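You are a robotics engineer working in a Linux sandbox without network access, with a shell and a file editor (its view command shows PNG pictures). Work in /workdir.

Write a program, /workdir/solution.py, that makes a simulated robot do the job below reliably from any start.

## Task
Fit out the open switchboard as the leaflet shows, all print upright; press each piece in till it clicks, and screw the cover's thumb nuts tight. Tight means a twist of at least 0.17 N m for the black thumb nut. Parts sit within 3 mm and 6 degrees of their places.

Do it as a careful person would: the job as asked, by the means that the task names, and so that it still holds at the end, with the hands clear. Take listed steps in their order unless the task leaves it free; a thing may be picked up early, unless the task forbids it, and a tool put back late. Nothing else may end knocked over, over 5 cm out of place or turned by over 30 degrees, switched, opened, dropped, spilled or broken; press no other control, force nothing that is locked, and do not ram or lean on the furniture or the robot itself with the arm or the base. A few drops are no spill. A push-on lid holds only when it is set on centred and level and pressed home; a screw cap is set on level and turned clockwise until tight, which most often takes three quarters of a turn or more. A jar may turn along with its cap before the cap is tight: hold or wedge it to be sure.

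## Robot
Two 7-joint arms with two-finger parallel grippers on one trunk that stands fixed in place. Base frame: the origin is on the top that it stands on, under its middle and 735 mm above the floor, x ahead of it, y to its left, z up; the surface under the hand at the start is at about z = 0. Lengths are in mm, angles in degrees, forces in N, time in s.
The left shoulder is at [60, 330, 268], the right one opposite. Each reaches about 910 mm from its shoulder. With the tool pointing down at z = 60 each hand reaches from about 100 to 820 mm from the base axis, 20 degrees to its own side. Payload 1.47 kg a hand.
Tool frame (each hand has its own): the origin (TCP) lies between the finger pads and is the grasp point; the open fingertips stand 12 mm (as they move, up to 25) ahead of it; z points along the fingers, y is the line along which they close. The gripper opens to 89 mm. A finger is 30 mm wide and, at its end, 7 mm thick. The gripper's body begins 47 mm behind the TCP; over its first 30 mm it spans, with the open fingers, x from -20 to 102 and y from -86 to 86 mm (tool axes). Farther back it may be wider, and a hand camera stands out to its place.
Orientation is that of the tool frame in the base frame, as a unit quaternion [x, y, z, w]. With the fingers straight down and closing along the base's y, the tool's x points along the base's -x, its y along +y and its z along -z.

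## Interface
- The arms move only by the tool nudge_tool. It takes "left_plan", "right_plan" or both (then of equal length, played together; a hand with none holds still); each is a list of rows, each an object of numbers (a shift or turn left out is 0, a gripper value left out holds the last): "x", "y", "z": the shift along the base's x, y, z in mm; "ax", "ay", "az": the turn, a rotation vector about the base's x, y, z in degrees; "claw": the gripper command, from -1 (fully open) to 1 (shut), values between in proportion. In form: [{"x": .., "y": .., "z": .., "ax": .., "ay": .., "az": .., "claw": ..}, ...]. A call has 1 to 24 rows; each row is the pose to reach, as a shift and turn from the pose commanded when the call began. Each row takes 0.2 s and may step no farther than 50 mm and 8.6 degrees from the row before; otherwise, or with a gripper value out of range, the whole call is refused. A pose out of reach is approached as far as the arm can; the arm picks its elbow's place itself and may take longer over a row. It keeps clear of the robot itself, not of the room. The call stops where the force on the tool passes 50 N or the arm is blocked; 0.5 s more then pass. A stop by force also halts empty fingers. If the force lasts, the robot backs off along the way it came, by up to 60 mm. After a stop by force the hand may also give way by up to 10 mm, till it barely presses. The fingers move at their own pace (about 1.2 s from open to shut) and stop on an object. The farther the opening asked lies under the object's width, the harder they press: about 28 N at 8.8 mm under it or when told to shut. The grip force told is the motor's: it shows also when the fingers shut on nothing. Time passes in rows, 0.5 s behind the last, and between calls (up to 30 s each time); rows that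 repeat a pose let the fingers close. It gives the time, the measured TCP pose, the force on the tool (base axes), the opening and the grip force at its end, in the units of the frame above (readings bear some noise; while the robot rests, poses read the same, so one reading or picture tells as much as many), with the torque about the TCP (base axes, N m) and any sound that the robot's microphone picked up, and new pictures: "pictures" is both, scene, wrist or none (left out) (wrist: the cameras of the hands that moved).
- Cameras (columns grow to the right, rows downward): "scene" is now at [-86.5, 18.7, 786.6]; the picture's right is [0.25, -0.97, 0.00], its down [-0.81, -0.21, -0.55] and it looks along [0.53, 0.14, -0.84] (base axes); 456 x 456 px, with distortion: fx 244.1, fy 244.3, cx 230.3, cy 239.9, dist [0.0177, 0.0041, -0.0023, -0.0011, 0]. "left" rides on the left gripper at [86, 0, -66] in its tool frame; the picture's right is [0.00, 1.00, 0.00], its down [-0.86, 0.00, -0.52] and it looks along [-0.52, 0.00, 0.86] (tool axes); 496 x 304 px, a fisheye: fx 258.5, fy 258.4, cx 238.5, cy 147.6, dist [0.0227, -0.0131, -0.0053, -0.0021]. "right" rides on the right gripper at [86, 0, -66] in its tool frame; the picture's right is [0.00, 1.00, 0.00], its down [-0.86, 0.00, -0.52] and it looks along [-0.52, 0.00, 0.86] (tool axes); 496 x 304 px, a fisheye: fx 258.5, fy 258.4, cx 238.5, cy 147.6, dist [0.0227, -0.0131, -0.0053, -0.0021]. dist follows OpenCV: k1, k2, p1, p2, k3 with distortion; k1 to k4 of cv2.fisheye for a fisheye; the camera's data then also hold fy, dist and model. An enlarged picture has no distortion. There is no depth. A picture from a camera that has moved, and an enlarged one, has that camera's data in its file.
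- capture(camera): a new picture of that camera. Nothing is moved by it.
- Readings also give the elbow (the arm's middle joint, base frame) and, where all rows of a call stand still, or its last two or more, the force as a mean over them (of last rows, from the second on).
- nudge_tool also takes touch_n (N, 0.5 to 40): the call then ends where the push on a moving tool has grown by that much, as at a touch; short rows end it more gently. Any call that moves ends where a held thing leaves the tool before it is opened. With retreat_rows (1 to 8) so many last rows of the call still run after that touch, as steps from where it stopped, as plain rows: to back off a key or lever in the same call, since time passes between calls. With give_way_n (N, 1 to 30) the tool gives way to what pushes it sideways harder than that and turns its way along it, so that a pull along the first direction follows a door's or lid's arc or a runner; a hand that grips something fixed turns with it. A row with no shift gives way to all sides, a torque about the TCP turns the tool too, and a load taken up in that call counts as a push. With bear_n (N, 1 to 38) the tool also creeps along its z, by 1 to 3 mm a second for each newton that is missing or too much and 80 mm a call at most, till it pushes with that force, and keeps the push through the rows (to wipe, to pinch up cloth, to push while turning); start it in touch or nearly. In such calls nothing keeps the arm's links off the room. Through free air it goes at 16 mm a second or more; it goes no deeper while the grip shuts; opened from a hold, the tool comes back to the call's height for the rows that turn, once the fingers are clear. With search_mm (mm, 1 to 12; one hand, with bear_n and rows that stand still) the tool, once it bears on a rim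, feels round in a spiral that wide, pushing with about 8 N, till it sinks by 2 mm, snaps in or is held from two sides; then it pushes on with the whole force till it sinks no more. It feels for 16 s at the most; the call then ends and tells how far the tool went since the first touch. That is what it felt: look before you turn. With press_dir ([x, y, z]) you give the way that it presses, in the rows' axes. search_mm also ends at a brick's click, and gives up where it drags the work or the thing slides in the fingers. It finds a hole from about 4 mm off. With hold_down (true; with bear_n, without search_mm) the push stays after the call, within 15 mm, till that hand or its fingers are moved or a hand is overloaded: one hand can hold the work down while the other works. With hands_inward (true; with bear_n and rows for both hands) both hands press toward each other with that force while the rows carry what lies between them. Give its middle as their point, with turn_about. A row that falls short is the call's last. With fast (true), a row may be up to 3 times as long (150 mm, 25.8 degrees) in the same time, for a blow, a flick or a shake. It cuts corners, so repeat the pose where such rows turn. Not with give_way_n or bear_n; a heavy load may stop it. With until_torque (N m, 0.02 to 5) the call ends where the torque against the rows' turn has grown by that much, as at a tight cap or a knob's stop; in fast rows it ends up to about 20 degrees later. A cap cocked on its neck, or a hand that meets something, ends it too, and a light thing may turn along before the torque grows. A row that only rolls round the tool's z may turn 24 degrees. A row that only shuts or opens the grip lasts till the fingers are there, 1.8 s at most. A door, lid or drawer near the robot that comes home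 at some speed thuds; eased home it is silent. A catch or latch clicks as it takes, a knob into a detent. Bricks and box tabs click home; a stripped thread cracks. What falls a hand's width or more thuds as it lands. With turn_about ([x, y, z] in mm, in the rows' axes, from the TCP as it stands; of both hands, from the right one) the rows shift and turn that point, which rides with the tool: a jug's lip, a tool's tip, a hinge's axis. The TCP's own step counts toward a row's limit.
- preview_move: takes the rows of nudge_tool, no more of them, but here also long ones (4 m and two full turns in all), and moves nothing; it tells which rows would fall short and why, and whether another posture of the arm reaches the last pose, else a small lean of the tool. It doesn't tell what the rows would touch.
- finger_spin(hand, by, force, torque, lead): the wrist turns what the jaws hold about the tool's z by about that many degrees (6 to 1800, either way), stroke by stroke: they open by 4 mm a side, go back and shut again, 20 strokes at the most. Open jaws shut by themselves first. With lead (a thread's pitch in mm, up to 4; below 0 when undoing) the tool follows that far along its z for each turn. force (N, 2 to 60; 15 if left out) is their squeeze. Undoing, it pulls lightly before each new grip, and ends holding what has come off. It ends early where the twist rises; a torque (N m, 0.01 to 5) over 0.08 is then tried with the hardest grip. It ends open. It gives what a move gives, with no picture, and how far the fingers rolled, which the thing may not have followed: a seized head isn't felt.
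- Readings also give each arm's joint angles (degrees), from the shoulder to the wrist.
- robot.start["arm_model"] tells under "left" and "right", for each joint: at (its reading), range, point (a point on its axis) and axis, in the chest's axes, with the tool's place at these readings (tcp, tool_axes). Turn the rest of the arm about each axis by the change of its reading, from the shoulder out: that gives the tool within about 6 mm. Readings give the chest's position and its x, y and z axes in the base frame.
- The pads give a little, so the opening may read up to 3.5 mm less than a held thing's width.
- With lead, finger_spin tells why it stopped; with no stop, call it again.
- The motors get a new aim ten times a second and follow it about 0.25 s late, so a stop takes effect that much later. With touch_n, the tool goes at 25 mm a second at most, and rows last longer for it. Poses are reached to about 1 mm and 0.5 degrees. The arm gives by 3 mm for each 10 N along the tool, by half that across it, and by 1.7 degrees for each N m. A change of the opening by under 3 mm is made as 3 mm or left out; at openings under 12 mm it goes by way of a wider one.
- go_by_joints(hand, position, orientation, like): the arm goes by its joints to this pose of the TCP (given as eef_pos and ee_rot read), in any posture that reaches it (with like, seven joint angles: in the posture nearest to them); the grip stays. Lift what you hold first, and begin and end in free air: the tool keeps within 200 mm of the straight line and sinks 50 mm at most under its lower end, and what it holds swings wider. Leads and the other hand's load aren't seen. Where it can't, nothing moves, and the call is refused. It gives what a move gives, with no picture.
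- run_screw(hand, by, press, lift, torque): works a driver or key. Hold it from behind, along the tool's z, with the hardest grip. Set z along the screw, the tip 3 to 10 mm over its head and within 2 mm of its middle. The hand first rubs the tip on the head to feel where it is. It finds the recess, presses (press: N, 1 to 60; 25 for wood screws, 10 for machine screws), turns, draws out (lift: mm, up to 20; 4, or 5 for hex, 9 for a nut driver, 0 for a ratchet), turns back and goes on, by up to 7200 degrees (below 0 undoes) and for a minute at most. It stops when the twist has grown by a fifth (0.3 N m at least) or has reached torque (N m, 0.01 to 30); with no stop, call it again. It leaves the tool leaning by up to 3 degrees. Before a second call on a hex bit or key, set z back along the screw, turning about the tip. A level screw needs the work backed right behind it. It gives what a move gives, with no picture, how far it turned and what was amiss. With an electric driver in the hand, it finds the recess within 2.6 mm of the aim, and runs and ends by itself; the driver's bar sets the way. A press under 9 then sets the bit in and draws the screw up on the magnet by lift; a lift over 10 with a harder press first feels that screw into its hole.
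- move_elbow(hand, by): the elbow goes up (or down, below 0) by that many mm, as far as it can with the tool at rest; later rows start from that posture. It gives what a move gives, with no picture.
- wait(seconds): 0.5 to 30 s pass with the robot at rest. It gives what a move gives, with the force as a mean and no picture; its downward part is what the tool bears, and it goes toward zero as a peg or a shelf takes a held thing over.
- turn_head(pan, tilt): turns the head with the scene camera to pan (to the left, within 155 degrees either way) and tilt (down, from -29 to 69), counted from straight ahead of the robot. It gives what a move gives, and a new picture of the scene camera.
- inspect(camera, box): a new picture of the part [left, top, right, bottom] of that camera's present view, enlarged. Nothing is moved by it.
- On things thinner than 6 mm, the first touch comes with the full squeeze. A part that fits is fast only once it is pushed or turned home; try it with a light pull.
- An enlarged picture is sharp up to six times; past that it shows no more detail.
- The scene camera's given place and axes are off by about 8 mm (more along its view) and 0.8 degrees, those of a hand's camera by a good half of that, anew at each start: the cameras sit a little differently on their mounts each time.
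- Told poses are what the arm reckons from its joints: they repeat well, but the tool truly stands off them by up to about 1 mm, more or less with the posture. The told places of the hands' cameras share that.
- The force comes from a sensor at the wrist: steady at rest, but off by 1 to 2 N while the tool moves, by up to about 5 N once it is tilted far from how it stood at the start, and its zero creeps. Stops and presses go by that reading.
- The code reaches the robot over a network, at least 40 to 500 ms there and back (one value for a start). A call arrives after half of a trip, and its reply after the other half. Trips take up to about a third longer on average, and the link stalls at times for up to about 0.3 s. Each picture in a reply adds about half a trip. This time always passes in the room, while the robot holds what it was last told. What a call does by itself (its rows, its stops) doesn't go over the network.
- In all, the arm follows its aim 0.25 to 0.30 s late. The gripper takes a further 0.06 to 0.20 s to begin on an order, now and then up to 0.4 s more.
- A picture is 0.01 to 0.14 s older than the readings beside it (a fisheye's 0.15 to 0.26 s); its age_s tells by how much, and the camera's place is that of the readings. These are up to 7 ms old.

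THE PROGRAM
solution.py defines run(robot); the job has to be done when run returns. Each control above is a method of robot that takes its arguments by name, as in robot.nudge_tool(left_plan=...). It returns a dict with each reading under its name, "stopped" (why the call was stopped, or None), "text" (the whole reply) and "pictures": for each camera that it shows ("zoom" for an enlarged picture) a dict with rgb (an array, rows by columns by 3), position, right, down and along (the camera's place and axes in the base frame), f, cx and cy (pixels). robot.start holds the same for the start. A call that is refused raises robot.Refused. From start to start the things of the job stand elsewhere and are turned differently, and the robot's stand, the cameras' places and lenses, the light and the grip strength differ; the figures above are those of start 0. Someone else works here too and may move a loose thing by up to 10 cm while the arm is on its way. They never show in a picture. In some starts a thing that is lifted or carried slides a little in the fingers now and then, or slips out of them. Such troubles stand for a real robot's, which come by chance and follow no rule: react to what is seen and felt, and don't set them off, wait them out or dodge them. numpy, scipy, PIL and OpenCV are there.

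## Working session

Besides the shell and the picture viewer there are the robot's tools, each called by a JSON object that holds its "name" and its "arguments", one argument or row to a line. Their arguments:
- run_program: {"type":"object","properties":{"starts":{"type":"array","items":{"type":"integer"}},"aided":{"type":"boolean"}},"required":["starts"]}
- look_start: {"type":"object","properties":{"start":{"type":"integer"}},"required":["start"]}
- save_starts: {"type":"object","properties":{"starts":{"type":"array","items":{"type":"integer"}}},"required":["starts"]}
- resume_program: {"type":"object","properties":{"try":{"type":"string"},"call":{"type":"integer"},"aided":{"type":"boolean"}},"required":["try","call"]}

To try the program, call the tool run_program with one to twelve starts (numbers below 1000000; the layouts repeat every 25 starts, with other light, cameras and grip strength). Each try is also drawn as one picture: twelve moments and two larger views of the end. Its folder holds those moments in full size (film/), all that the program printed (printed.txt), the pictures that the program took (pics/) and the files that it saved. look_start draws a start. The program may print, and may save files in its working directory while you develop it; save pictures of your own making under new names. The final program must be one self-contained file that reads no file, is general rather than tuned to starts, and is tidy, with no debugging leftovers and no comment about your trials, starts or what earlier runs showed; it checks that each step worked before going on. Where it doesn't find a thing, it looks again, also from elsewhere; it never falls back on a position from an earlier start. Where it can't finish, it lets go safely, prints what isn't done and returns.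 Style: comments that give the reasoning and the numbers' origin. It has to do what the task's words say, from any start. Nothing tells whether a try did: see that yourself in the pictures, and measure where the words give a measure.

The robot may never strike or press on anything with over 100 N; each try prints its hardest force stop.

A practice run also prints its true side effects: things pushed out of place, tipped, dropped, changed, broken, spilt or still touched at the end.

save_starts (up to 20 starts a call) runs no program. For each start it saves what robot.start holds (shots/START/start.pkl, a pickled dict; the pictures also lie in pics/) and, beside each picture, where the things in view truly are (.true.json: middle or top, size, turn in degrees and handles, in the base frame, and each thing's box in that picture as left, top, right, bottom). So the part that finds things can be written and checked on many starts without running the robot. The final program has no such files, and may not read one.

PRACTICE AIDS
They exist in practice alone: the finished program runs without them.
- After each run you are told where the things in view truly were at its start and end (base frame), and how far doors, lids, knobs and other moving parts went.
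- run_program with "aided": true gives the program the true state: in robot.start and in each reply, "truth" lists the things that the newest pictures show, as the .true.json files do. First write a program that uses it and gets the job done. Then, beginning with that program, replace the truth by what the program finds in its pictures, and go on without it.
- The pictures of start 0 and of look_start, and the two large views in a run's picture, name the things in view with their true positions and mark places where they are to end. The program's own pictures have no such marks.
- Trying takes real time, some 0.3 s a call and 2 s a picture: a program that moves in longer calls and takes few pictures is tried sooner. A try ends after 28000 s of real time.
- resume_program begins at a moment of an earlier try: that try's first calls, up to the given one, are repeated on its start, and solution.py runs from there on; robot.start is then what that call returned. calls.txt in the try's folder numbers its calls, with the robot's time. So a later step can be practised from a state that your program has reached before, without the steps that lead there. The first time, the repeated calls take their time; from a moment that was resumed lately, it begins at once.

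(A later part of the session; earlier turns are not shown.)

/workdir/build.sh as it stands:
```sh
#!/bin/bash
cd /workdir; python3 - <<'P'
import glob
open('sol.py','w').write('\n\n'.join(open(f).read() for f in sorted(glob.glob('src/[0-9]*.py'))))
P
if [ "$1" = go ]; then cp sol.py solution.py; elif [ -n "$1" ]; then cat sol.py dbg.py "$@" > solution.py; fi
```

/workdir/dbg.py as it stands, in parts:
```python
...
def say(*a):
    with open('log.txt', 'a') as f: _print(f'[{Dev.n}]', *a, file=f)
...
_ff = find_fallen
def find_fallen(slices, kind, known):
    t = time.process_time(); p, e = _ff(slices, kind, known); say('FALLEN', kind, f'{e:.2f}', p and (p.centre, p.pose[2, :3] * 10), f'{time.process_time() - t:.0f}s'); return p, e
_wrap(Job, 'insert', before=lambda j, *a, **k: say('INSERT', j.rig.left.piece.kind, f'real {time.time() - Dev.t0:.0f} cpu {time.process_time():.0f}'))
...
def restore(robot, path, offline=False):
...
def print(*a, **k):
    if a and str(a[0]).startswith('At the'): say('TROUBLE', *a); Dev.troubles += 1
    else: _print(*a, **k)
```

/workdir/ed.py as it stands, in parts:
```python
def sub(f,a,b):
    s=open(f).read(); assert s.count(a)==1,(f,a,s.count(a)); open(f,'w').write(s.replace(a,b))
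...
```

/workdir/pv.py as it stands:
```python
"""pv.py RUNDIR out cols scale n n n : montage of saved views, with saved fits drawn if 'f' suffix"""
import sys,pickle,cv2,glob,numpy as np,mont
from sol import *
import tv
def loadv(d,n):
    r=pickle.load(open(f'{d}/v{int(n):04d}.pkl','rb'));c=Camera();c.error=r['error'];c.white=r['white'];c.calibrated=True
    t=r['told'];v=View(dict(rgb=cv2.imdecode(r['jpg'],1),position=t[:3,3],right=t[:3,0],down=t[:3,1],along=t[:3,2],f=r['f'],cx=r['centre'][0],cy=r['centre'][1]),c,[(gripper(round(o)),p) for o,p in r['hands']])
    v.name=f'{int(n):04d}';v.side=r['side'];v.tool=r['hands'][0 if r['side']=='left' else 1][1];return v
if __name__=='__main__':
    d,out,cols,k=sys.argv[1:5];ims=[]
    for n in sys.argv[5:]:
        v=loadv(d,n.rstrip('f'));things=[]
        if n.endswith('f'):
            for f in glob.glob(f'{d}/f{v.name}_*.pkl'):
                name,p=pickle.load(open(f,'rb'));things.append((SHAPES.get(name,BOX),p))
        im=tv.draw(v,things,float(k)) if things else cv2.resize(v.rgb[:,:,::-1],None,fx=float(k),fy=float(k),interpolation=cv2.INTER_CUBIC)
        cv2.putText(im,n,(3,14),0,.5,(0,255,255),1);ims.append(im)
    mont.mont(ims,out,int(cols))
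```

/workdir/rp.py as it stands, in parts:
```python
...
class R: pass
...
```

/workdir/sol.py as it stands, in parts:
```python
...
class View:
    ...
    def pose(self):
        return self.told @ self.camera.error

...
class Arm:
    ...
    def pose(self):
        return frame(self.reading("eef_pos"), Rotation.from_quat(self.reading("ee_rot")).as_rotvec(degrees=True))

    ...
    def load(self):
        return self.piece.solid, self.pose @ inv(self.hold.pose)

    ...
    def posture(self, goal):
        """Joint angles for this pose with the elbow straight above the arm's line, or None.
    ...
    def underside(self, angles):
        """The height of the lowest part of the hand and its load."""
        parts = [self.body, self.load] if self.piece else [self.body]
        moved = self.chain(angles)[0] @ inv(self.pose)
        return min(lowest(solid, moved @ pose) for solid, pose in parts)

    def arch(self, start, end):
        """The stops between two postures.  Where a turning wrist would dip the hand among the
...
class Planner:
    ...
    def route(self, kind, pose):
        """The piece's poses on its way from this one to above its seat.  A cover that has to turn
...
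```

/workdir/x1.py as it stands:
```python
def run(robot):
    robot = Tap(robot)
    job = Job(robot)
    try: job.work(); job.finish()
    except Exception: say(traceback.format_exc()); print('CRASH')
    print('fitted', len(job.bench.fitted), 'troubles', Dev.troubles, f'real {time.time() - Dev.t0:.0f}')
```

```bash
cd /workdir && cat src/9_job.py
```

```text
# ---------------------------------------------------------------------------------------------
# The work.
# ---------------------------------------------------------------------------------------------
TOUCH = 8  # the readings wander by 2 N while the tool moves
# How loose a piece's pose is in the tool frame: the pads centre it and square it to their faces.
STEADY, SLID = (2, .5, 2, 1, 1.5, 1), (4, .5, 4, 1, 5, 1)
BOX_LOOSE = 1.5, 1.5, .4, .05, .05, .2  # how the box seems to shift with the arm's posture
TIGHT = .26  # N m: half as much again as the task asks for
MOVES = 30  # for one piece; a plain one takes three
# How high above its seat a piece is lined up, just clear of what guides it in; and how far to
# the free side it comes down till then, past its neighbour.
ENTRY = {"bar": (10, 0), "plate": (39, 0), "switch": (10, 3), "base": (10, 3), "breaker": (10, 3),
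         "cartridge": (38, 0), "cover": (23, 0), "nut": (14, 0), "blank": (14, 1)}


class Job:
    def __init__(self, robot):
        self.rig = Rig(robot)
        self.bench = Bench(self.rig)
        self.planner = Planner(self.bench)
        self.surveys = self.misfits = 0  # for the piece in turn
        self.stumbled = False  # whether the last try to set a piece down ended too high

    def work(self):
        """Fits the pieces in the leaflet's order, and stops at one that can't be fitted."""
        for step in STEPS:
            self.planner.failed.clear()
            self.surveys = self.misfits = 0
            for _ in range(MOVES):
                if step in self.bench.fitted or self.surveys > 3:
                    break
                try:
                    self.advance(step)
                except Trouble as trouble:
                    print(f"At the {step[0]}: {trouble}.")
            if step not in self.bench.fitted:
                return

    def advance(self, step):
        """One move towards fitting a piece; which one depends only on how things stand now."""
        bench, planner, (left, right) = self.bench, self.planner, self.rig.arms
        for arm in self.rig.arms:
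            self.withdraw(arm)
        bench.sort_out()
        pieces = [piece for piece in bench.loose if piece.kind == step[0]]
        leaning = (piece for piece in bench.loose if abs(piece.pose[2, :3]).max() < .98)
        if left.piece and left.hold.turn is not None:
            self.insert(step)
        elif right.piece and right.piece.kind == step[0] and (meeting := planner.handover(right.piece, right.hold, 1)):
            self.hand_over(*meeting)
        elif left.piece or right.piece:
            self.put_down(left if left.piece else right)
        elif self.rig.doubts:
            bench.look_around(self.rig.doubts.pop())
        elif not pieces and (grasp := best_of(map(planner.to_carry, leaning))):  # it may lie underneath
            place = grasp.piece.centre
            self.pick(grasp)
            self.rig.doubts.append(place)
        elif not pieces:
            self.surveys += 1
            bench.survey(self.surveys - 1)
        else:
            strays = list(bench.in_the_way(step[0]))
            move = best_of(planner.to_carry(piece) for piece in strays if piece not in pieces) \
                or planner.next_move([piece for piece in strays if piece in pieces] or pieces)
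            if move.piece in pieces and move.piece.lead < SURE and not move.piece.examined:
                bench.make_sure(move.piece)
            elif isinstance(move, Drag):
                self.drag(*move)
            else:
                self.pick(move)

    def withdraw(self, arm):
        """Out from among things: a full hand goes straight up, an empty one back along its fingers."""
        if not arm.reaching:
            return
        arm.reaching = False
        if arm.piece:
            arm.move(raised(*arm.load) @ arm.pose, pace=25)
        else:
            if arm.reading("grasp_force") > 5:
                arm.stand(opening=arm.reading("opening") + 9)
            arm.glide(hover(arm.pose))

    def sight(self, arm, view, widely=True):
        """Measures how the piece sits in the fingers.  It may have slid down or swung round the
        line between the pads, so fits are begun from such poses too.  One view tells depth
        poorly, so they count only where they are clearly better."""
        (solid, expected), tool = arm.load, arm.pose
        pads = put(tool, Z * (fingertip(arm.hold.width) - 8))
        fits = [fit([view], solid, expected, loose=STEADY, axes=tool, reaches=(3, 2, 1.5))]
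        for swing, slide in itertools.product((0, -12, 12, -24, 24), (0, 8)) if widely else ():
            start = frame(-Z * slide) @ turned(expected, pads, tool[:3, 1] * swing)
            fits.append(fit([view], solid, start, loose=SLID, axes=tool))
        merits = [edges + colour_share([view], solid, pose, []) / 2 - .1 * (k > 0) for k, (pose, edges) in enumerate(fits)]
        pose, edges = fits[np.argmax(merits)]
        if edges < .4:
            return
        arm.hold = arm.hold._replace(pose=inv(pose) @ tool)
        # From so near, a lever or window that was hidden on the bench shows plainly.
        seen, _ = identify([view], arm.piece.kind, pose, [])
        if seen.lead > .75 * SURE and (seen.kind != arm.piece.kind or norm(turn_between(seen.pose, pose)) > 90):
            arm.piece = Piece(seen.kind, arm.piece.pose @ inv(pose) @ seen.pose, seen.lead)
            arm.hold = arm.hold._replace(pose=inv(seen.pose) @ tool, turn=None)
            raise Trouble(f"the {seen.kind} in the fingers was taken for something else")

    def reach_in(self, arm, *goals):
        arm.reaching = True
        self.rig.doubts.append(goals[-1][:3, 3])
        arm.move(*goals, touch_n=TOUCH)

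    def grip(self, arm, piece, hold):
        arrived = arm.pose
        arm.stand(opening=0)
        if not max(hold.width - 4, 1) < arm.reading("opening") < hold.width + 2:
            raise Trouble(f"the fingers stopped at {arm.reading('opening')} mm on the {piece.kind}")
        self.rig.doubts.pop()
        if hold.turn is not None:  # from here on the piece is counted the way round it is fitted
            piece.pose = piece.pose @ hold.turn
            hold = hold._replace(pose=inv(hold.turn) @ hold.pose, turn=np.eye(4))
        # The hand stops up to a millimetre off its aim, and the pads centre the piece only in y.
        miss = put(inv(approach(piece, hold)), arrived[:3, 3]) * [1, 0, 1]
        hold = hold._replace(pose=hold.pose @ frame(miss), roll=0)
        arm.piece, arm.hold, arm.taken = piece, hold, hold.pose

    def let_go(self, arm):
        arm.piece, arm.reaching = None, True
        arm.stand(opening=arm.hold.width + 9)
        self.withdraw(arm)

    def pick(self, grasp):
        """Takes the piece, unless a look from above shows that things have changed."""
        _, arm, piece, hold, opening = grasp
        planned = approach(piece, hold)
        self.planner.failed.append(planned)
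        arm.travel(hover(planned))
        arm.stand(opening=opening)
        self.bench.check([arm.look(piece.centre)], piece)
        tool = approach(piece, hold)
        if self.rig.doubts or norm(tool[:3, 3] - planned[:3, 3]) > 6 or norm(turn_between(tool, planned)) > 8:
            return
        self.reach_in(arm, hover(tool), tool)
        self.grip(arm, piece, hold)
        self.bench.loose.remove(piece)
        self.bench.searched.clear()
        self.planner.failed.pop()

    def drag(self, arm, piece, tool, shift):
        """The pads hold better than the top does, so a light push takes the piece along."""
        arm.travel(hover(tool))
        arm.stand(opening=2)
        self.bench.check([arm.look(piece.centre)], piece)
        if self.rig.doubts:
            return
        arm.reaching = True
        self.rig.doubts.append(piece.centre)
        arm.glide(frame(-Z * 3) @ tool, touch_n=3)
        if abs(arm.pose - tool)[2, 3] > 5:
            raise Trouble(f"the fingers have missed the top of the {piece.kind}")
        arm.glide(frame(shift) @ arm.pose, pace=3, bear_n=4)
        piece.pose = frame(shift) @ piece.pose

    def hand_over(self, take, pose):
        left, right = self.rig.arms
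        piece = right.piece
        right.travel(pose @ right.hold.pose)
        left.travel(backed(pose @ take.pose, 90), meeting=True)
        left.stand(opening=take.width + 12)
        self.sight(right, left.look(put(pose, piece.solid.centre), 70))
        piece.pose = right.load[1]
        # The left hand takes a shorter bite if the right one has come nearer.
        take = take._replace(pose=backed(take.pose, np.clip(3 - hands_apart(right.hold, take), 0, 4)))
        tool = piece.pose @ take.pose
        if hands_apart(right.hold, take) < 1 or norm(turn_between(tool, left.pose)) > 15:
            raise Trouble(f"the {piece.kind} has slid in the fingers")
        self.reach_in(left, backed(tool, 60), tool)
        self.grip(left, piece, take)
        left.reaching = False
        self.let_go(right)

    def put_down(self, arm):
        """Lowers the piece on a free spot till it touches.  An early touch means that it has slid
        or that something is in the way; twice running, it is the former."""
        piece = arm.piece
        self.sight(arm, arm.look(arm.pose[:3, 3], 130))
        pose = self.planner.free_place(arm)
        tool = pose @ arm.hold.pose
        self.planner.failed.append(tool)
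        arm.travel(raised(piece.solid, pose) @ tool)
        arm.reaching = True
        arm.glide(frame(-Z * 3) @ tool, touch_n=4)
        early = (arm.pose - tool)[2, 3]
        if early > 8:
            self.rig.doubts.append(tool[:3, 3])
            self.stumbled = not self.stumbled
            if self.stumbled:
                raise Trouble(f"the {piece.kind} touches {early:.0f} mm above the top")
        self.stumbled = False
        self.planner.failed.pop()
        piece.pose = frame((arm.pose - tool)[:3, 3] * [1, 1, 0]) @ pose
        self.bench.loose.append(piece)
        self.let_go(arm)

    def aim(self, seat, box, widely):
        """The tool pose that seats the piece, and the box's pose, from a view that shows both: so
        the errors of arm and camera largely cancel."""
        arm, bench = self.rig.left, self.bench
        view = arm.look(put(seat, Z * 40), 130)
        self.sight(arm, view, widely)
        self.check_hold()
        box, _ = fit([view], board(*bench.fitted), box, [arm.load], BOX_LOOSE, reaches=(2.5, 1.5))
        return box @ inv(bench.box) @ seat @ arm.hold.pose, box

    def check_hold(self):
        """A little sliding is made up for; after more, the piece is set down and taken afresh."""
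        arm = self.rig.left
        slid = inv(arm.taken) @ arm.hold.pose
        if norm(put(slid, Z * 20) - Z * 20) > 6 or norm(turn_between(np.eye(4), slid)) > 9 or self.misfits > 3:
            arm.hold, self.misfits = arm.hold._replace(turn=None), 0
            raise Trouble(f"the {arm.piece.kind} sits badly in the fingers")

    def insert(self, step):
        arm, bench, kind = self.rig.left, self.bench, step[0]
        piece, seat = arm.piece, bench.seat(kind)
        self.misfits += 1
        if kind == "cover":
            self.sight(arm, arm.look(arm.load[1][:3, 3], 150))
        self.check_hold()
        for pose in self.planner.route(kind, arm.load[1]):
            arm.travel(pose @ arm.hold.pose)
        tool, box = self.aim(seat, bench.box, widely=True)
        height, side = ENTRY[kind.split()[-1]]
        above, entry, aside = raised(piece.solid, seat), frame(Z * height), frame(seat[:3, 0] * side)
        arm.reaching = True
        # Short moves end up to 1.5 mm off and long ones 0.5, so the last look is from a little higher.
        arm.move(above @ aside @ tool, frame(Z * 12) @ entry @ aside @ tool, touch_n=TOUCH)
        tool, box = self.aim(seat, box, widely=False)
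        clicks = self.rig.clicks
        arm.glide(frame(Z * 6) @ entry @ aside @ tool, entry @ tool, frame(-Z * 2) @ tool, touch_n=5)
        proven = self.screw(tool) if kind == "nut" else self.press(tool, clicks)
        self.let_go(arm)
        if not proven and not self.is_home(kind, box):
            self.rig.doubts.append(seat[:3, 3])
            raise Trouble(f"the {kind} isn't seen in its seat")
        bench.fitted.append(step)

    def press(self, tool, clicks):
        """Feels the piece into its seat, presses harder by steps till it clicks, and tells if it
        did.  The hand gives way sideways, or the seat's guides would load it with some 15 N."""
        arm = self.rig.left
        kind = arm.piece.kind
        guided = 17 if kind == "cartridge" else 4  # its pocket grips it for 20 mm, with some 8 N
        for width in (2, 4):
            if self.rig.clicks == clicks and guided < (arm.pose - tool)[2, 3] < ENTRY[kind.split()[-1]][0] + 2:
                arm.stand(12, bear_n=8, search_mm=width)
        if self.rig.clicks == clicks and (arm.pose - tool)[2, 3] > guided:
            raise Trouble(f"the {kind} has met something on its way in")
        latches = kind not in ("cover", "entry plate")
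        for force in (10, 20, 30, 36) if latches else (10,):
            if self.rig.clicks == clicks:
                arm.stand(8, bear_n=force, give_way_n=2)
        arm.stand(8, bear_n=1, give_way_n=1)
        if latches and self.rig.clicks == clicks:
            # The click may have gone unheard.  If not, a pull stronger than any friction brings
            # the piece out, and it may be the wrong way round: it is set down and looked at again.
            here = arm.pose
            if not arm.glide(frame(Z * 10) @ here, touch_n=15, pace=2)["stopped"]:
                arm.hold, arm.piece.lead, arm.piece.examined = arm.hold._replace(turn=None), 0, False
                raise Trouble(f"the {kind} didn't click")
            arm.glide(here, touch_n=5)
        return self.rig.clicks > clicks

    def screw(self, tool):
        """Turns the nut till it is tight, and tells if that took the six turns of its whole way
        down the M6 stud.  A call makes two and a half."""
        arm, rolled = self.rig.left, 0
        if (arm.pose - tool)[2, 3] > 9:  # on the stud's tip it is 10.4 above its seat, and drops on by 4
            arm.stand(12, bear_n=5, search_mm=3)
        if not 3 < (arm.pose - tool)[2, 3] < 9:
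            raise Trouble("the nut has missed its stud")
        arm.stand(5, bear_n=3, give_way_n=2)
        arm.piece = None
        # The fingers follow the nut only a little: with their tips under 65 mm they would meet
        # the main switch's corner as they open.
        upper = frame(Z * (67.5 + fingertip(25) - tool[2, 3])) @ tool
        for _ in range(6):
            reply = self.rig.call("finger_spin", hand="left", by=1080, force=20, torque=TIGHT, lead=.25)
            rolled += reply["fingers rolled"]
            if "twist" in (reply["stopped"] or ""):
                return rolled > 5.5 * 360
            if abs(arm.reading("opening") - 36) > 4:
                arm.stand(opening=36)
            if norm((arm.pose - upper)[:3, 3]) > 1.5:
                arm.glide(frame((upper - arm.pose)[:3, 3]) @ arm.pose, touch_n=TOUCH)
        self.rig.doubts.append(tool[:3, 3])
        raise Trouble("the nut doesn't get tight")

    def is_home(self, kind, box):
        """Whether a picture shows the piece in its seat.  Its guides fix it sideways, so one view
        tells its height."""
        solid, seat, others = SHAPES[kind], inv(self.bench.box) @ self.bench.seat(kind), board(*self.bench.fitted)
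        view = self.rig.left.look(put(box @ seat, solid.centre), 130)
        box, _ = fit([view], others, box, [(solid, box @ seat)], BOX_LOOSE, reaches=(2.5, 1.5))
        pose, edges = fit([view], solid, box @ seat, [(others, box)], (.4, .4, 3, .5, .5, .5))
        return edges > .5 and (pose - box @ seat)[2, 3] < 3

    def finish(self):
        """Sets down whatever is still held, if need be right where it is, and takes the hands clear."""
        for last_resort, arm in itertools.product((False, False, True), self.rig.arms):
            try:
                self.withdraw(arm)
                if arm.piece and last_resort:
                    arm.glide(frame(-Z * lowest(*arm.load)) @ arm.pose, touch_n=4)
                    self.let_go(arm)
                elif arm.piece:
                    self.put_down(arm)
            except Trouble as trouble:
                print(f"While clearing up: {trouble}.")


def run(robot):
    job = Job(robot)
    job.work()
    job.finish()
    left = [kind for kind, at in STEPS if (kind, at) not in job.bench.fitted]
    print("Not fitted: " + ", ".join(left) + "." if left else "The switchboard is complete.")
```

```bash
cd /workdir && python3 - <<'P'
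from ed import *
sub('dbg.py', """    t = time.process_time(); p, e = _ff(slices, kind, known); say('FALLEN', kind, f'{e:.2f}', p and (p.centre, p.pose[2, :3] * 10), f'{time.process_time() - t:.0f}s'); return p, e""",
"""    t = time.process_time(); r = _ff(slices, kind, known); say('FALLEN', kind, [(f'{e:.2f}', p.centre, p.pose[2, :3] * 10) for e, p in r[:3]], f'{time.process_time() - t:.0f}s'); return r""")
P
cat ed.py rp.py t14.py t6b.py t36.py sh.sh; ./build.sh
```

```text
def sub(f,a,b):
    s=open(f).read(); assert s.count(a)==1,(f,a,s.count(a)); open(f,'w').write(s.replace(a,b))
def between(f,a,b,new):
    s=open(f).read(); i=s.index(a); j=s.index(b,i) if b else len(s); open(f,'w').write(s[:i]+new+s[j:])
"""offline replay of a look-around or survey: job,views,slices = replay(run, n)  (n = call number of its LOOKAROUND/SURVEY line)"""
import glob,re,pickle,time,sys,numpy as np
import sol
from sol import *
from pv import loadv
src=open('dbg.py').read(); ns=vars(sol); 
class Dev: n=0; box=None
import os
exec(src[src.index('def restore'):src.index('_print = print')],globals())
class R: pass
np.set_printoptions(precision=1,suppress=True,linewidth=200)
def events(d):
    L=open(d+'/log.txt').read().split('\n'); out=[]
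    for i,l in enumerate(L):
        m=re.match(r'\[(\d+)\] (LOOKAROUND|SURVEY)(?: \[(.*)\])?',l)
        if m and int(m[1])>0:
            e=next((k for k in L[i+1:] if re.match(r'\[\d+\] (search|TROUBLE)',k)),None)
            if e and 'search' in e: out.append((int(m[1]),int(e[1:e.index(']')]),None if m[2]=='SURVEY' else np.array(m[3].split(),float)))
    return out
def replay(d,n):
    a,b,place=next(e for e in events(d) if e[0]==n)
    job=restore(R(),next(f for k in range(n,0,-1) if os.path.exists(f:=f'{d}/s{k:04d}.pkl')),True)
    V=[loadv(d,k) for k in range(a+1,b+1) if os.path.exists(f'{d}/v{k:04d}.pkl')]
    S=Slices(V,BENCH_MIDDLE,BENCH_RADIUS) if place is None else Slices(V,place,260)
    return job,V,S
from lay2 import *
for s in map(int,sys.argv[1:]):
    job,V=survey(s); b=job.bench; pl=job.planner
    b.loose=[Piece(k,p) for k,p in pickle.load(open(f'v/found{s}.pkl','rb'))]
    b.map_out(V);out=[];T=time.time()
    for step in STEPS:
      kind=step[0]
      for _ in range(5):
        t=time.time()
        ps=[p for p in b.loose if p.kind==kind]
        try:
            st=list(b.in_the_way(kind))
            if st: out.append(f'STRAY {[q.kind for q in st]} for {kind}')
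            g=best_of(pl.to_carry(q) for q in st if q not in ps) or pl.next_move([q for q in st if q in ps] or ps);p=g.piece
            if isinstance(g,Drag): out.append(f'DRAG {p.kind} {g.shift} {time.time()-t:.0f}s');p.pose=frame(g.shift)@p.pose;continue
            b.loose.remove(p)
            if p in ps and (g.hold.turn is not None or g.arm.side=='right' and pl.handover(p,g.hold,1)):
                if g.score<.9 or time.time()-t>3: out.append(f'{kind} {g.arm.side[0]} s{g.score:.1f} {time.time()-t:.0f}s')
                break
            g.arm.piece,g.arm.hold=p,g.hold
            try: f=pl.free_place(g.arm)
            finally: g.arm.piece=None
            out.append(f'MOVE {p.kind}{"" if p in ps else " for "+kind} {g.arm.side[0]} s{g.score:.1f} {p.centre[:2].round()}->{f[:2,3].round()} {time.time()-t:.0f}s')
            p.pose=f;b.loose.append(p)
        except Trouble as e:
            out.append(f'TROUBLE {e} {ps[0].centre.round()}')
            if ps[0] in b.loose: b.loose.remove(ps[0])
            break
      b.fitted.append(step)
    print('==',s,f'{time.time()-T:.0f}s','; '.join(out),flush=True)
from lay2 import *
for s in map(int,sys.argv[1:]):
    job,V=survey(s); b=job.bench; b.loose=[]
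    t=time.time();h=b.search(Slices(V,BENCH_MIDDLE,BENCH_RADIUS),(.65,.55,.45))
    print(s,f'{time.time()-t:.0f}s missing',b.missing(),'hunch',h,'false',false(s,b),flush=True)
    pickle.dump([(p.kind,p.pose) for p in b.loose],open(f'v/found{s}.pkl','wb'))
from rp import *
def under(arm,q):
    tool=arm.chain(q)[0]; return min(lowest(arm.body[0],tool),lowest(arm.piece.solid,tool@inv(arm.hold.pose)))
for d in sorted(glob.glob('runs/02[678]_*')):
    for m in re.finditer(r'\[(\d+)\] INSERT',open(d+'/log.txt').read()):
        n=int(m[1]); f=next(f for k in range(n,0,-1) if os.path.exists(f:=f'{d}/s{k:04d}.pkl'))
        job=restore(R(),f,True); arm=job.rig.left
        if n-int(f[-8:-4])>0 or not arm.piece: continue
        goal=job.planner.route(arm.piece.kind,arm.load[1])[0]@arm.hold.pose; q=arm.posture(goal)
        if q is None: continue
        W=np.linspace(arm.angles,q,11); h=np.array([under(arm,a) for a in W])
        if h.min()<85: print(d[5:],n,arm.piece.kind,h.round(),arm.angles,q)
        if d.endswith('17') and n==491: print(np.array([arm.chain(a)[0][:3,3] for a in W]))
#!/bin/bash
# short log: sh.sh RUNDIR from to
f=$1/log.txt; [ -f $f ] || f=$1/printed.txt
sed -e 's/{"left joints allow[^]]*\]}\?//; s/{"right joints allow[^]]*\]}\?//; s/stopped in row [0-9]* ([a-z]* hand)://; s/; the commanded pose is now the measured one//; s/the left tool went since the first touch/went/; s/nudge_ //; s/{.stops so far[^}]*}//; s/{.touch_n.: \([0-9]*\)}/T\1/; s/it sank and bears again, or is held from two sides/SANK/;s/the twist at the wrist rose to the torque asked for/TW/' $f | awk -v a=${2:-0} -v b=${3:-99999} '{ if (match($0,/^\[[0-9]+\]/)) n=substr($0,2,RLENGTH-2)+0; if (n>=a && n<=b) print }' | sed -e 's/  */ /g' | cut -c1-${4:-200}
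```

```bash
cd /workdir && sed -i 's/h=b.search(Slices(V,BENCH_MIDDLE,BENCH_RADIUS),(.65,.55,.45))/b.search(Slices(V,BENCH_MIDDLE,BENCH_RADIUS));h=job.rig.doubts/' t6b.py && cat lay2.py | head -40 && (timeout 500 python3 t6b.py 18 19 21 > o1.txt 2>&1 & timeout 500 python3 t6b.py 22 24 0 > o2.txt 2>&1; wait; cat o1.txt o2.txt)
```

```text
from tv import *
from pv import loadv
class R: pass
def rundir(L): return f'runs/012_start{L}' if L<12 else 'runs/011_start19' if L==19 else f'runs/025_start{L+25}'
def survey(L):
    rb=R(); d=rundir(L)
    rb.start=pickle.load(open(f'shots/{L}/start.pkl','rb'))
    job=Job(rb); b=job.bench
    if '025' in d:
        st=pickle.load(open(sorted(glob.glob(d+'/s0*.pkl'))[0],'rb')); b.box=st['box']
        V=[loadv(d,int(f[-8:-4])) for f in sorted(glob.glob(d+'/v0*.pkl'))][:12]
        for v in V:
            c=st['cams'][0 if v.side=='left' else 1]; v.camera.error=c['error']; v.camera.white=c['white']
        b.loose=[Piece(*t[:3]) for t in st['loose']]
    else: V,c,b.box=loadcal(d)
    return job,V
def false(L,b): return [(p.kind,p.centre.round()) for p in b.loose if p.kind not in('nut','blank') and not isTrue(L,p.kind,p.pose)]
18 19s missing [] hunch [] false []
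19 26s missing [] hunch [] false []
21 21s missing [] hunch [] false []
22 18s missing [] hunch [] false []
24 27s missing [] hunch [] false []
0 18s missing [] hunch [] false []
```

```bash
cd /workdir && cat > t37.py <<'P'
from rp import *
for d in sorted(glob.glob('runs/02[78]_*')):
    for m in re.finditer(r'\[(\d+)\] INSERT',open(d+'/log.txt').read()):
        n=int(m[1]); f=next(f for k in range(n,0,-1) if os.path.exists(f:=f'{d}/s{k:04d}.pkl'))
        job=restore(R(),f,True); arm=job.rig.left
        if n-int(f[-8:-4])>0 or not arm.piece: continue
        goal=job.planner.route(arm.piece.kind,arm.load[1])[0]@arm.hold.pose; q=arm.posture(goal)
        if q is None: continue
        t=time.time(); st=arm.arch(arm.angles,q); t=time.time()-t
        if st:
            pts=[arm.angles,*st,q]
            print(d[5:],n,arm.piece.kind,len(st),f'{t:.2f}s',[np.array([arm.underside(a) for a in np.linspace(x,y,9)]).round() for x,y in zip(pts,pts[1:])])
print('last',t)
P
timeout 500 python3 t37.py
```

```text
027_start12 73 blue bar 1 0.03s [array([108., 106., 105., 104., 105., 106., 108., 111., 115.]), array([115., 111., 108., 105., 103., 102., 101., 100., 100.])]
027_start12 100 green bar 1 0.00s [array([106., 105., 104., 104., 104., 105., 108., 111., 115.]), array([115., 112., 110., 107., 105., 104., 102., 101., 100.])]
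027_start12 143 main switch 1 0.03s [array([ 99.,  97.,  96.,  96.,  98., 100., 104., 110., 115.]), array([115., 109., 106., 104., 103., 103., 100.,  99., 100.])]
027_start12 167 leakage switch 1 0.00s [array([ 97.,  95.,  94.,  94.,  96.,  98., 102., 108., 114.]), array([114., 108., 105., 104., 103., 103., 100.,  99., 100.])]
027_start12 193 surge base 1 0.00s [array([ 98.,  96.,  95.,  95.,  96.,  99., 103., 108., 114.]), array([114., 109., 106., 104., 104., 104., 101.,  99., 100.])]
027_start12 241 cartridge 1 0.03s [array([102., 102., 102., 103., 104., 105., 107., 110., 114.]), array([114., 111., 109., 106., 104., 103., 101., 101., 100.])]
027_start12 269 cartridge 1 0.00s [array([103., 103., 103., 104., 105., 106., 108., 110., 114.]), array([114., 111., 109., 107., 105., 103., 102., 101., 100.])]
027_start13 57 blue bar 1 0.00s [array([109., 107., 106., 105., 105., 106., 108., 111., 115.]), array([115., 111., 108., 105., 103., 102., 101., 100., 100.])]
027_start13 118 green bar 1 0.00s [array([109., 108., 107., 106., 106., 107., 109., 111., 115.]), array([115., 112., 110., 107., 106., 104., 103., 101., 100.])]
027_start13 194 surge base 1 0.00s [array([ 99.,  95.,  93.,  93.,  95.,  99., 105., 109., 115.]), array([115., 113., 111., 110., 109., 105., 102., 100., 100.])]
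027_start13 243 cartridge 1 0.00s [array([102., 101., 100., 100., 102., 105., 108., 112., 116.]), array([116., 114., 111., 109., 107., 105., 102., 101., 100.])]
027_start13 271 cartridge 1 0.00s [array([100., 100., 100., 101., 103., 105., 108., 112., 116.]), array([116., 113., 110., 108., 106., 104., 102., 100., 100.])]
027_start13 408 yellow breaker 1 0.00s [array([101., 101., 101., 102., 104., 106., 108., 111., 115.]), array([115., 114., 113., 113., 113., 112., 107., 102., 100.])]
027_start20 96 blue bar 1 0.00s [array([104., 102., 102., 101., 102., 104., 107., 110., 115.]), array([115., 111., 108., 105., 103., 102., 101., 100., 100.])]
027_start20 136 green bar 1 0.00s [array([ 98.,  97.,  97.,  98.,  99., 101., 104., 108., 113.]), array([113., 110., 108., 106., 104., 103., 102., 101., 100.])]
027_start20 178 main switch 1 0.00s [array([ 99.,  97.,  96.,  96.,  98., 101., 105., 110., 116.]), array([116., 110., 106., 104., 103., 103., 100.,  99., 100.])]
027_start20 203 leakage switch 1 0.00s [array([ 97.,  94.,  93.,  93.,  95.,  98., 102., 107., 113.]), array([113., 107., 104., 102., 102., 102., 100.,  99., 100.])]
027_start20 227 surge base 1 0.00s [array([ 93.,  91.,  89.,  89.,  91.,  93.,  98., 103., 109.]), array([109., 104., 101., 100., 100., 100.,  98.,  98., 100.])]
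027_start20 255 cartridge 1 0.00s [array([102., 102., 103., 103., 104., 105., 107., 110., 114.]), array([114., 111., 109., 106., 104., 103., 101., 101., 100.])]
027_start20 283 cartridge 1 0.00s [array([103., 101., 100., 101., 102., 105., 108., 112., 116.]), array([116., 114., 112., 110., 108., 105., 102., 101., 100.])]
027_start34 59 blue bar 1 0.00s [array([108., 106., 104., 104., 104., 105., 107., 111., 115.]), array([115., 111., 108., 105., 103., 102., 101., 100., 100.])]
027_start34 121 green bar 1 0.00s [array([107., 106., 105., 105., 105., 106., 108., 111., 115.]), array([115., 112., 110., 107., 105., 104., 102., 101., 100.])]
027_start34 192 leakage switch 1 0.00s [array([100.,  96.,  94.,  94.,  96., 100., 106., 110., 116.]), array([116., 113., 111., 110., 108., 105., 102., 100., 100.])]
027_start34 218 surge base 1 0.00s [array([100.,  96.,  93.,  93.,  95., 100., 106., 110., 116.]), array([116., 113., 112., 110., 109., 105., 102., 100., 100.])]
027_start34 245 cartridge 1 0.00s [array([105., 103., 102., 102., 103., 106., 109., 112., 116.]), array([116., 113., 111., 109., 107., 105., 102., 101., 100.])]
027_start34 275 cartridge 1 0.00s [array([101., 101., 102., 102., 103., 105., 107., 110., 114.]), array([114., 111., 109., 106., 104., 103., 101., 101., 100.])]
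028_start14 91 blue bar 1 0.00s [array([102., 101., 102., 102., 104., 105., 108., 111., 115.]), array([115., 112., 109., 107., 105., 104., 102., 101., 100.])]
028_start14 134 green bar 1 0.00s [array([105., 104., 104., 104., 104., 106., 108., 111., 115.]), array([115., 112., 110., 107., 106., 104., 103., 101., 100.])]
028_start14 222 entry plate 1 0.04s [array([110., 107., 105., 104., 103., 104., 106., 110., 115.]), array([115., 111., 108., 106., 105., 103., 102., 101., 100.])]
028_start14 266 leakage switch 1 0.00s [array([100.,  96.,  94.,  94.,  96., 100., 106., 110., 116.]), array([116., 113., 111., 110., 108., 105., 102., 100., 100.])]
028_start14 291 surge base 1 0.00s [array([101.,  97.,  95.,  95.,  96., 100., 106., 110., 116.]), array([116., 113., 112., 110., 109., 105., 102., 100., 100.])]
028_start14 343 cartridge 1 0.00s [array([103., 103., 103., 103., 104., 106., 108., 110., 114.]), array([114., 111., 109., 106., 104., 103., 102., 101., 100.])]
028_start14 384 cartridge 1 0.00s [array([104., 102., 101., 101., 103., 105., 109., 112., 116.]), array([116., 114., 111., 109., 107., 105., 102., 101., 100.])]
028_start15 70 blue bar 1 0.00s [array([109., 107., 105., 105., 105., 106., 108., 111., 115.]), array([115., 111., 108., 105., 103., 102., 101., 100., 100.])]
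028_start15 122 green bar 1 0.00s [array([100., 102., 101., 100., 100., 101., 104., 109., 115.]), array([115., 111., 108., 105., 103., 101., 100., 100., 100.])]
028_start15 204 entry plate 1 0.00s [array([112., 109., 106., 105., 104., 105., 107., 110., 114.]), array([114., 111., 108., 106., 104., 103., 102., 101., 100.])]
028_start15 250 main switch 1 0.00s [array([ 97.,  95.,  97., 102., 110., 112., 108., 109., 113.]), array([113., 110., 105., 103., 102., 102., 102., 100., 100.])]
028_start15 290 leakage switch 2 0.01s [array([102., 103., 103., 104., 105., 106., 109., 111., 114.]), array([114., 112., 111., 112., 113., 114., 113., 114., 116.]), array([116., 112., 109., 107., 106., 104., 101.,  99., 100.])]
028_start15 369 leakage switch 1 0.00s [array([ 99.,  99., 100., 101., 103., 105., 107., 110., 113.]), array([113., 111., 107., 105., 105., 105., 102., 100., 100.])]
028_start15 394 surge base 1 0.00s [array([ 99.,  96.,  93.,  93.,  95.,  99., 105., 109., 115.]), array([115., 113., 111., 110., 109., 105., 102., 100., 100.])]
028_start15 421 cartridge 1 0.00s [array([101., 100., 100., 101., 103., 105., 108., 112., 116.]), array([116., 113., 110., 108., 106., 104., 102., 100., 100.])]
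028_start15 451 cartridge 1 0.00s [array([105., 103., 102., 102., 103., 106., 109., 112., 116.]), array([116., 114., 111., 109., 107., 105., 102., 101., 100.])]
028_start16 70 blue bar 1 0.00s [array([108., 106., 105., 104., 104., 105., 107., 111., 115.]), array([115., 111., 108., 105., 103., 102., 101., 100., 100.])]
028_start16 122 green bar 1 0.00s [array([ 99., 101.,  99.,  98.,  99., 100., 103., 108., 114.]), array([114., 110., 107., 104., 102., 101., 100., 100., 100.])]
028_start16 161 green bar 1 0.00s [array([108., 107., 106., 105., 106., 107., 108., 111., 115.]), array([115., 112., 110., 107., 106., 104., 103., 101., 100.])]
028_start16 224 main switch 1 0.00s [array([ 99., 106., 112., 115., 113., 111., 110., 110., 113.]), array([113., 110., 108., 106., 104., 103., 101., 101., 100.])]
028_start16 270 leakage switch 1 0.00s [array([ 98.,  98.,  99.,  99., 100., 102., 104., 107., 111.]), array([111., 107., 104., 102., 100.,  99.,  99.,  99., 100.])]
028_start16 295 surge base 1 0.00s [array([ 98.,  94.,  92.,  92.,  94.,  98., 104., 108., 114.]), array([114., 112., 110., 109., 108., 104., 102., 100., 100.])]
028_start16 322 cartridge 1 0.00s [array([103., 101., 100., 101., 102., 105., 108., 112., 116.]), array([116., 114., 111., 109., 107., 105., 102., 101., 100.])]
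028_start16 350 cartridge 1 0.00s [array([102., 103., 103., 103., 104., 106., 108., 110., 114.]), array([114., 111., 109., 107., 105., 103., 102., 101., 100.])]
028_start16 392 green breaker 1 0.00s [array([ 99.,  99.,  99., 100., 101., 102., 104., 107., 112.]), array([112., 109., 107., 105., 103., 102., 101., 100., 100.])]
028_start16 470 blue breaker 1 0.00s [array([ 98., 100., 101., 101., 102., 103., 105., 108., 111.]), array([111., 109., 106., 104., 103., 102., 101., 100., 100.])]
028_start16 494 yellow breaker 1 0.00s [array([ 97.,  99., 100., 102., 103., 104., 105., 108., 111.]), array([111., 108., 106., 104., 103., 101., 101., 100., 100.])]
028_start17 93 blue bar 1 0.00s [array([101., 100., 100., 100., 101., 103., 106., 110., 115.]), array([115., 111., 108., 105., 103., 102., 101., 100., 100.])]
028_start17 119 green bar 1 0.00s [array([107., 106., 105., 105., 105., 106., 108., 111., 115.]), array([115., 112., 110., 107., 106., 104., 103., 101., 100.])]
028_start17 175 entry plate 1 0.00s [array([108., 106., 104., 102., 102., 103., 106., 109., 115.]), array([115., 111., 108., 106., 104., 103., 102., 101., 100.])]
028_start17 241 leakage switch 1 0.00s [array([ 96.,  97.,  97.,  98.,  99., 100., 102., 105., 109.]), array([109., 106., 103., 101.,  99.,  98.,  98.,  99., 100.])]
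028_start17 266 surge base 1 0.00s [array([ 99.,  95.,  93.,  93.,  95.,  99., 105., 109., 115.]), array([115., 112., 111., 110., 108., 105., 102., 100., 100.])]
028_start17 330 cartridge 1 0.00s [array([103., 101., 100., 100., 102., 104., 108., 112., 116.]), array([116., 114., 111., 109., 107., 105., 102., 101., 100.])]
028_start17 372 cartridge 1 0.00s [array([103., 104., 104., 104., 105., 106., 108., 110., 114.]), array([114., 111., 109., 107., 105., 103., 102., 101., 100.])]
028_start17 416 cartridge 1 0.00s [array([103., 103., 103., 104., 105., 106., 108., 110., 114.]), array([114., 111., 109., 107., 105., 103., 102., 101., 100.])]
028_start17 491 green breaker 1 0.00s [array([ 98.,  98., 108., 122., 109., 102., 100., 106., 119.]), array([119., 114., 110., 107., 105., 103., 101.,  99., 100.])]
028_start17 519 green breaker 1 0.00s [array([ 99., 102., 106., 109., 108., 106., 107., 108., 112.]), array([112., 110., 108., 106., 105., 103., 102., 101., 100.])]
028_start17 612 blue breaker 1 0.00s [array([ 98.,  98.,  99., 100., 101., 103., 106., 109., 113.]), array([113., 112., 110., 110., 110., 110., 106., 101., 100.])]
028_start17 659 yellow breaker 1 0.00s [array([ 97.,  97.,  97.,  96.,  97.,  98., 100., 103., 109.]), array([109., 106., 104., 102., 100.,  99.,  99.,  99., 100.])]
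last 0.0036721229553222656
```

```bash
cd /workdir && ./build.sh x1.py && python3 -c "import solution" && cp -r src src_bak3
```

```text
(no output)
```

{"name": "run_program", "arguments": {
  "starts": [18,21,22,24]
}}

```text
start 18: the program ran to its end; ended at 1245 s after 481 calls; force stops 0; side effects: none; picture: runs/029_start18/film.png
truly, at the start (base frame, mm): grey front cover middle [765.0, 586.0, 11.0], turned 132.0 degrees; cable entry plate middle [760.0, 274.0, 17.0], turned 18.0 degrees; red main switch middle [410.0, 15.0, 38.0], turned 60.0 degrees; black leakage switch middle [334.0, -39.0, 38.0], turned 10.0 degrees; surge protector base middle [267.0, 154.0, 28.0], turned 45.0 degrees; orange surge cartridge middle [250.0, 86.0, 7.0], turned 115.0 degrees; orange surge cartridge middle [214.0, 276.0, 7.0], turned -39.0 degrees; green circuit breaker middle [488.0, 160.0, 38.0], turned 65.0 degrees; green circuit breaker middle [302.0, 203.0, 38.0], turned 45.0 degrees; blue circuit breaker middle [487.0, 66.0, 38.0], turned 52.0 degrees; yellow circuit breaker middle [355.0, 103.0, 38.0], turned 46.0 degrees; blue circuit breaker middle [406.0, 131.0, 38.0], turned 44.0 degrees; yellow circuit breaker middle [329.0, 269.0, 38.0], turned 39.0 degrees; blue neutral bar middle [592.0, 157.0, 5.0], turned -170.0 degrees; green earth bar middle [660.0, 302.0, 5.0], turned -46.0 degrees; black thumb nut middle [732.0, 427.0, 9.0], turned 151.0 degrees
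truly, at the end (base frame, mm): grey front cover middle [508.0, 368.0, 64.0], turned 45.0 degrees; cable entry plate middle [444.0, 432.0, 35.0], turned 45.0 degrees; red main switch middle [432.0, 290.0, 45.0], turned 45.0 degrees; black leakage switch middle [458.0, 316.0, 45.0], turned 45.0 degrees; surge protector base middle [483.0, 342.0, 35.0], turned -135.0 degrees; orange surge cartridge middle [477.0, 336.0, 56.0], turned -136.0 degrees; orange surge cartridge middle [489.0, 348.0, 56.0], turned -135.0 degrees; green circuit breaker middle [516.0, 374.0, 45.0], turned 45.0 degrees; green circuit breaker middle [503.0, 361.0, 45.0], turned 45.0 degrees; blue circuit breaker middle [528.0, 387.0, 45.0], turned 45.0 degrees; yellow circuit breaker middle [541.0, 400.0, 45.0], turned 45.0 degrees; blue circuit breaker middle [554.0, 413.0, 45.0], turned 44.0 degrees; yellow circuit breaker middle [567.0, 426.0, 45.0], turned 45.0 degrees; blue neutral bar middle [404.0, 353.0, 37.0], turned 45.0 degrees; green earth bar middle [524.0, 473.0, 37.0], turned 45.0 degrees; black thumb nut middle [581.0, 503.0, 65.0], turned 1.0 degrees
fitted 19 troubles 0 real 2043

start 21: the program ran to its end; ended at 1323 s after 507 calls; force stops 0; side effects: none; picture: runs/029_start21/film.png
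truly, at the start (base frame, mm): grey front cover middle [785.0, 515.0, 11.0], turned 136.0 degrees; cable entry plate middle [778.0, 307.0, 20.0], turned -76.0 degrees; red main switch middle [242.0, 149.0, 18.0], turned 135.0 degrees; black leakage switch middle [357.0, 35.0, 38.0], turned 44.0 degrees; surge protector base middle [171.0, 210.0, 18.0], turned 145.0 degrees; orange surge cartridge middle [410.0, -38.0, 7.0], turned -176.0 degrees; orange surge cartridge middle [260.0, 23.0, 7.0], turned 156.0 degrees; green circuit breaker middle [455.0, 62.0, 38.0], turned 41.0 degrees; green circuit breaker middle [316.0, 199.0, 38.0], turned 46.0 degrees; blue circuit breaker middle [491.0, 82.0, 38.0], turned 45.0 degrees; yellow circuit breaker middle [387.0, 132.0, 38.0], turned 50.0 degrees; blue circuit breaker middle [414.0, 159.0, 38.0], turned 45.0 degrees; yellow circuit breaker middle [252.0, 306.0, 38.0], turned 48.0 degrees; blue neutral bar middle [488.0, 168.0, 5.0], turned -33.0 degrees; green earth bar middle [563.0, 211.0, 5.0], turned 151.0 degrees; black thumb nut middle [664.0, 348.0, 9.0], turned -113.0 degrees
truly, at the end (base frame, mm): grey front cover middle [509.0, 368.0, 64.0], turned 45.0 degrees; cable entry plate middle [444.0, 432.0, 35.0], turned 45.0 degrees; red main switch middle [432.0, 291.0, 45.0], turned 45.0 degrees; black leakage switch middle [458.0, 316.0, 45.0], turned 45.0 degrees; surge protector base middle [483.0, 342.0, 35.0], turned 45.0 degrees; orange surge cartridge middle [477.0, 336.0, 56.0], turned -135.0 degrees; orange surge cartridge middle [489.0, 348.0, 56.0], turned 45.0 degrees; green circuit breaker middle [503.0, 361.0, 45.0], turned 45.0 degrees; green circuit breaker middle [515.0, 374.0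, 45.0], turned 45.0 degrees; blue circuit breaker middle [554.0, 413.0, 45.0], turned 44.0 degrees; yellow circuit breaker middle [541.0, 400.0, 45.0], turned 44.0 degrees; blue circuit breaker middle [528.0, 387.0, 45.0], turned 45.0 degrees; yellow circuit breaker middle [567.0, 426.0, 45.0], turned 45.0 degrees; blue neutral bar middle [404.0, 353.0, 37.0], turned 45.0 degrees; green earth bar middle [524.0, 473.0, 37.0], turned 45.0 degrees; black thumb nut middle [580.0, 503.0, 65.0], turned 129.0 degrees
fitted 19 troubles 0 real 2185

start 22: the program ran to its end; ended at 1742 s after 621 calls; force stops 0; side effects: none; picture: runs/029_start22/film.png
truly, at the start (base frame, mm): grey front cover middle [808.0, 558.0, 11.0], turned 133.0 degrees; cable entry plate middle [725.0, 422.0, 17.0], turned 122.0 degrees; red main switch middle [276.0, 22.0, 18.0], turned -122.0 degrees; black leakage switch middle [359.0, -76.0, 18.0], turned -62.0 degrees; surge protector base middle [226.0, 206.0, 28.0], turned 36.0 degrees; orange surge cartridge middle [267.0, 135.0, 7.0], turned -134.0 degrees; orange surge cartridge middle [649.0, 260.0, 7.0], turned -146.0 degrees; green circuit breaker middle [459.0, 38.0, 38.0], turned 33.0 degrees; green circuit breaker middle [317.0, 303.0, 38.0], turned 44.0 degrees; blue circuit breaker middle [499.0, 92.0, 38.0], turned 40.0 degrees; yellow circuit breaker middle [371.0, 144.0, 38.0], turned 47.0 degrees; blue circuit breaker middle [430.0, 195.0, 38.0], turned 34.0 degrees; yellow circuit breaker middle [336.0, 237.0, 38.0], turned 45.0 degrees; blue neutral bar middle [760.0, 299.0, 5.0], turned 47.0 degrees; green earth bar middle [204.0, 323.0, 5.0], turned 160.0 degrees; black thumb nut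 middle [689.0, 388.0, 9.0], turned 80.0 degrees
truly, at the end (base frame, mm): grey front cover middle [508.0, 367.0, 64.0], turned 45.0 degrees; cable entry plate middle [444.0, 432.0, 35.0], turned -135.0 degrees; red main switch middle [432.0, 290.0, 45.0], turned 45.0 degrees; black leakage switch middle [458.0, 316.0, 45.0], turned 45.0 degrees; surge protector base middle [483.0, 342.0, 35.0], turned -135.0 degrees; orange surge cartridge middle [477.0, 336.0, 56.0], turned 44.0 degrees; orange surge cartridge middle [489.0, 348.0, 56.0], turned 45.0 degrees; green circuit breaker middle [503.0, 361.0, 45.0], turned 45.0 degrees; green circuit breaker middle [516.0, 374.0, 45.0], turned 45.0 degrees; blue circuit breaker middle [528.0, 387.0, 45.0], turned 45.0 degrees; yellow circuit breaker middle [541.0, 400.0, 45.0], turned 45.0 degrees; blue circuit breaker middle [554.0, 413.0, 45.0], turned 45.0 degrees; yellow circuit breaker middle [567.0, 426.0, 45.0], turned 45.0 degrees; blue neutral bar middle [404.0, 353.0, 37.0], turned 45.0 degrees; green earth bar middle [524.0, 473.0, 37.0], turned 45.0 degrees; black thumb nut middle [581.0, 503.0, 65.0], turned -32.0 degrees
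fitted 19 troubles 7 real 2626

start 24: the program ran to its end; ended at 334 s after 212 calls; force stops 0; side effects: db main is still touched; picture: runs/029_start24/film.png
truly, at the start (base frame, mm): grey front cover middle [772.0, 568.0, 11.0], turned 138.0 degrees; cable entry plate middle [847.0, 350.0, 17.0], turned 62.0 degrees; red main switch middle [150.0, 227.0, 18.0], turned -26.0 degrees; black leakage switch middle [357.0, 31.0, 18.0], turned 49.0 degrees; surge protector base middle [223.0, 193.0, 28.0], turned 44.0 degrees; orange surge cartridge middle [606.0, 230.0, 7.0], turned -150.0 degrees; orange surge cartridge middle [295.0, -4.0, 7.0], turned -81.0 degrees; green circuit breaker middle [456.0, 50.0, 38.0], turned 35.0 degrees; green circuit breaker middle [287.0, 221.0, 38.0], turned 47.0 degrees; blue circuit breaker middle [501.0, 83.0, 38.0], turned 30.0 degrees; yellow circuit breaker middle [380.0, 142.0, 38.0], turned 44.0 degrees; blue circuit breaker middle [425.0, 163.0, 38.0], turned 58.0 degrees; yellow circuit breaker middle [328.0, 239.0, 38.0], turned 35.0 degrees; blue neutral bar middle [386.0, -68.0, 5.0], turned 32.0 degrees; green earth bar middle [571.0, 148.0, 5.0], turned -97.0 degrees; white blanking piece middle [197.0, 50.0, 9.0], turned -136.0 degrees
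truly, at the end (base frame, mm): grey front cover middle [772.0, 568.0, 11.0], turned 138.0 degrees; cable entry plate middle [444.0, 432.0, 35.0], turned 45.0 degrees; red main switch middle [149.0, 226.0, 112.0], turned 25.0 degrees; black leakage switch middle [357.0, 31.0, 18.0], turned 49.0 degrees; surge protector base middle [224.0, 193.0, 28.0], turned 45.0 degrees; orange surge cartridge middle [606.0, 230.0, 7.0], turned -150.0 degrees; orange surge cartridge middle [295.0, -4.0, 7.0], turned -81.0 degrees; green circuit breaker middle [456.0, 50.0, 38.0], turned 35.0 degrees; green circuit breaker middle [287.0, 221.0, 38.0], turned 47.0 degrees; blue circuit breaker middle [501.0, 83.0, 38.0], turned 30.0 degrees; yellow circuit breaker middle [380.0, 142.0, 38.0], turned 44.0 degrees; blue circuit breaker middle [425.0, 163.0, 38.0], turned 58.0 degrees; yellow circuit breaker middle [328.0, 239.0, 38.0], turned 35.0 degrees; blue neutral bar middle [404.0, 353.0, 37.0], turned 45.0 degrees; green earth bar middle [524.0, 473.0, 37.0], turned 45.0 degrees; white blanking piece middle [197.0, 50.0, 9.0], turned -136.0 degrees
While clearing up: the right hand stopped short: None.
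While clearing up: the right hand stopped short: None.
While clearing up: the right hand stopped short: None.
fitted 3 troubles 29 real 591
```

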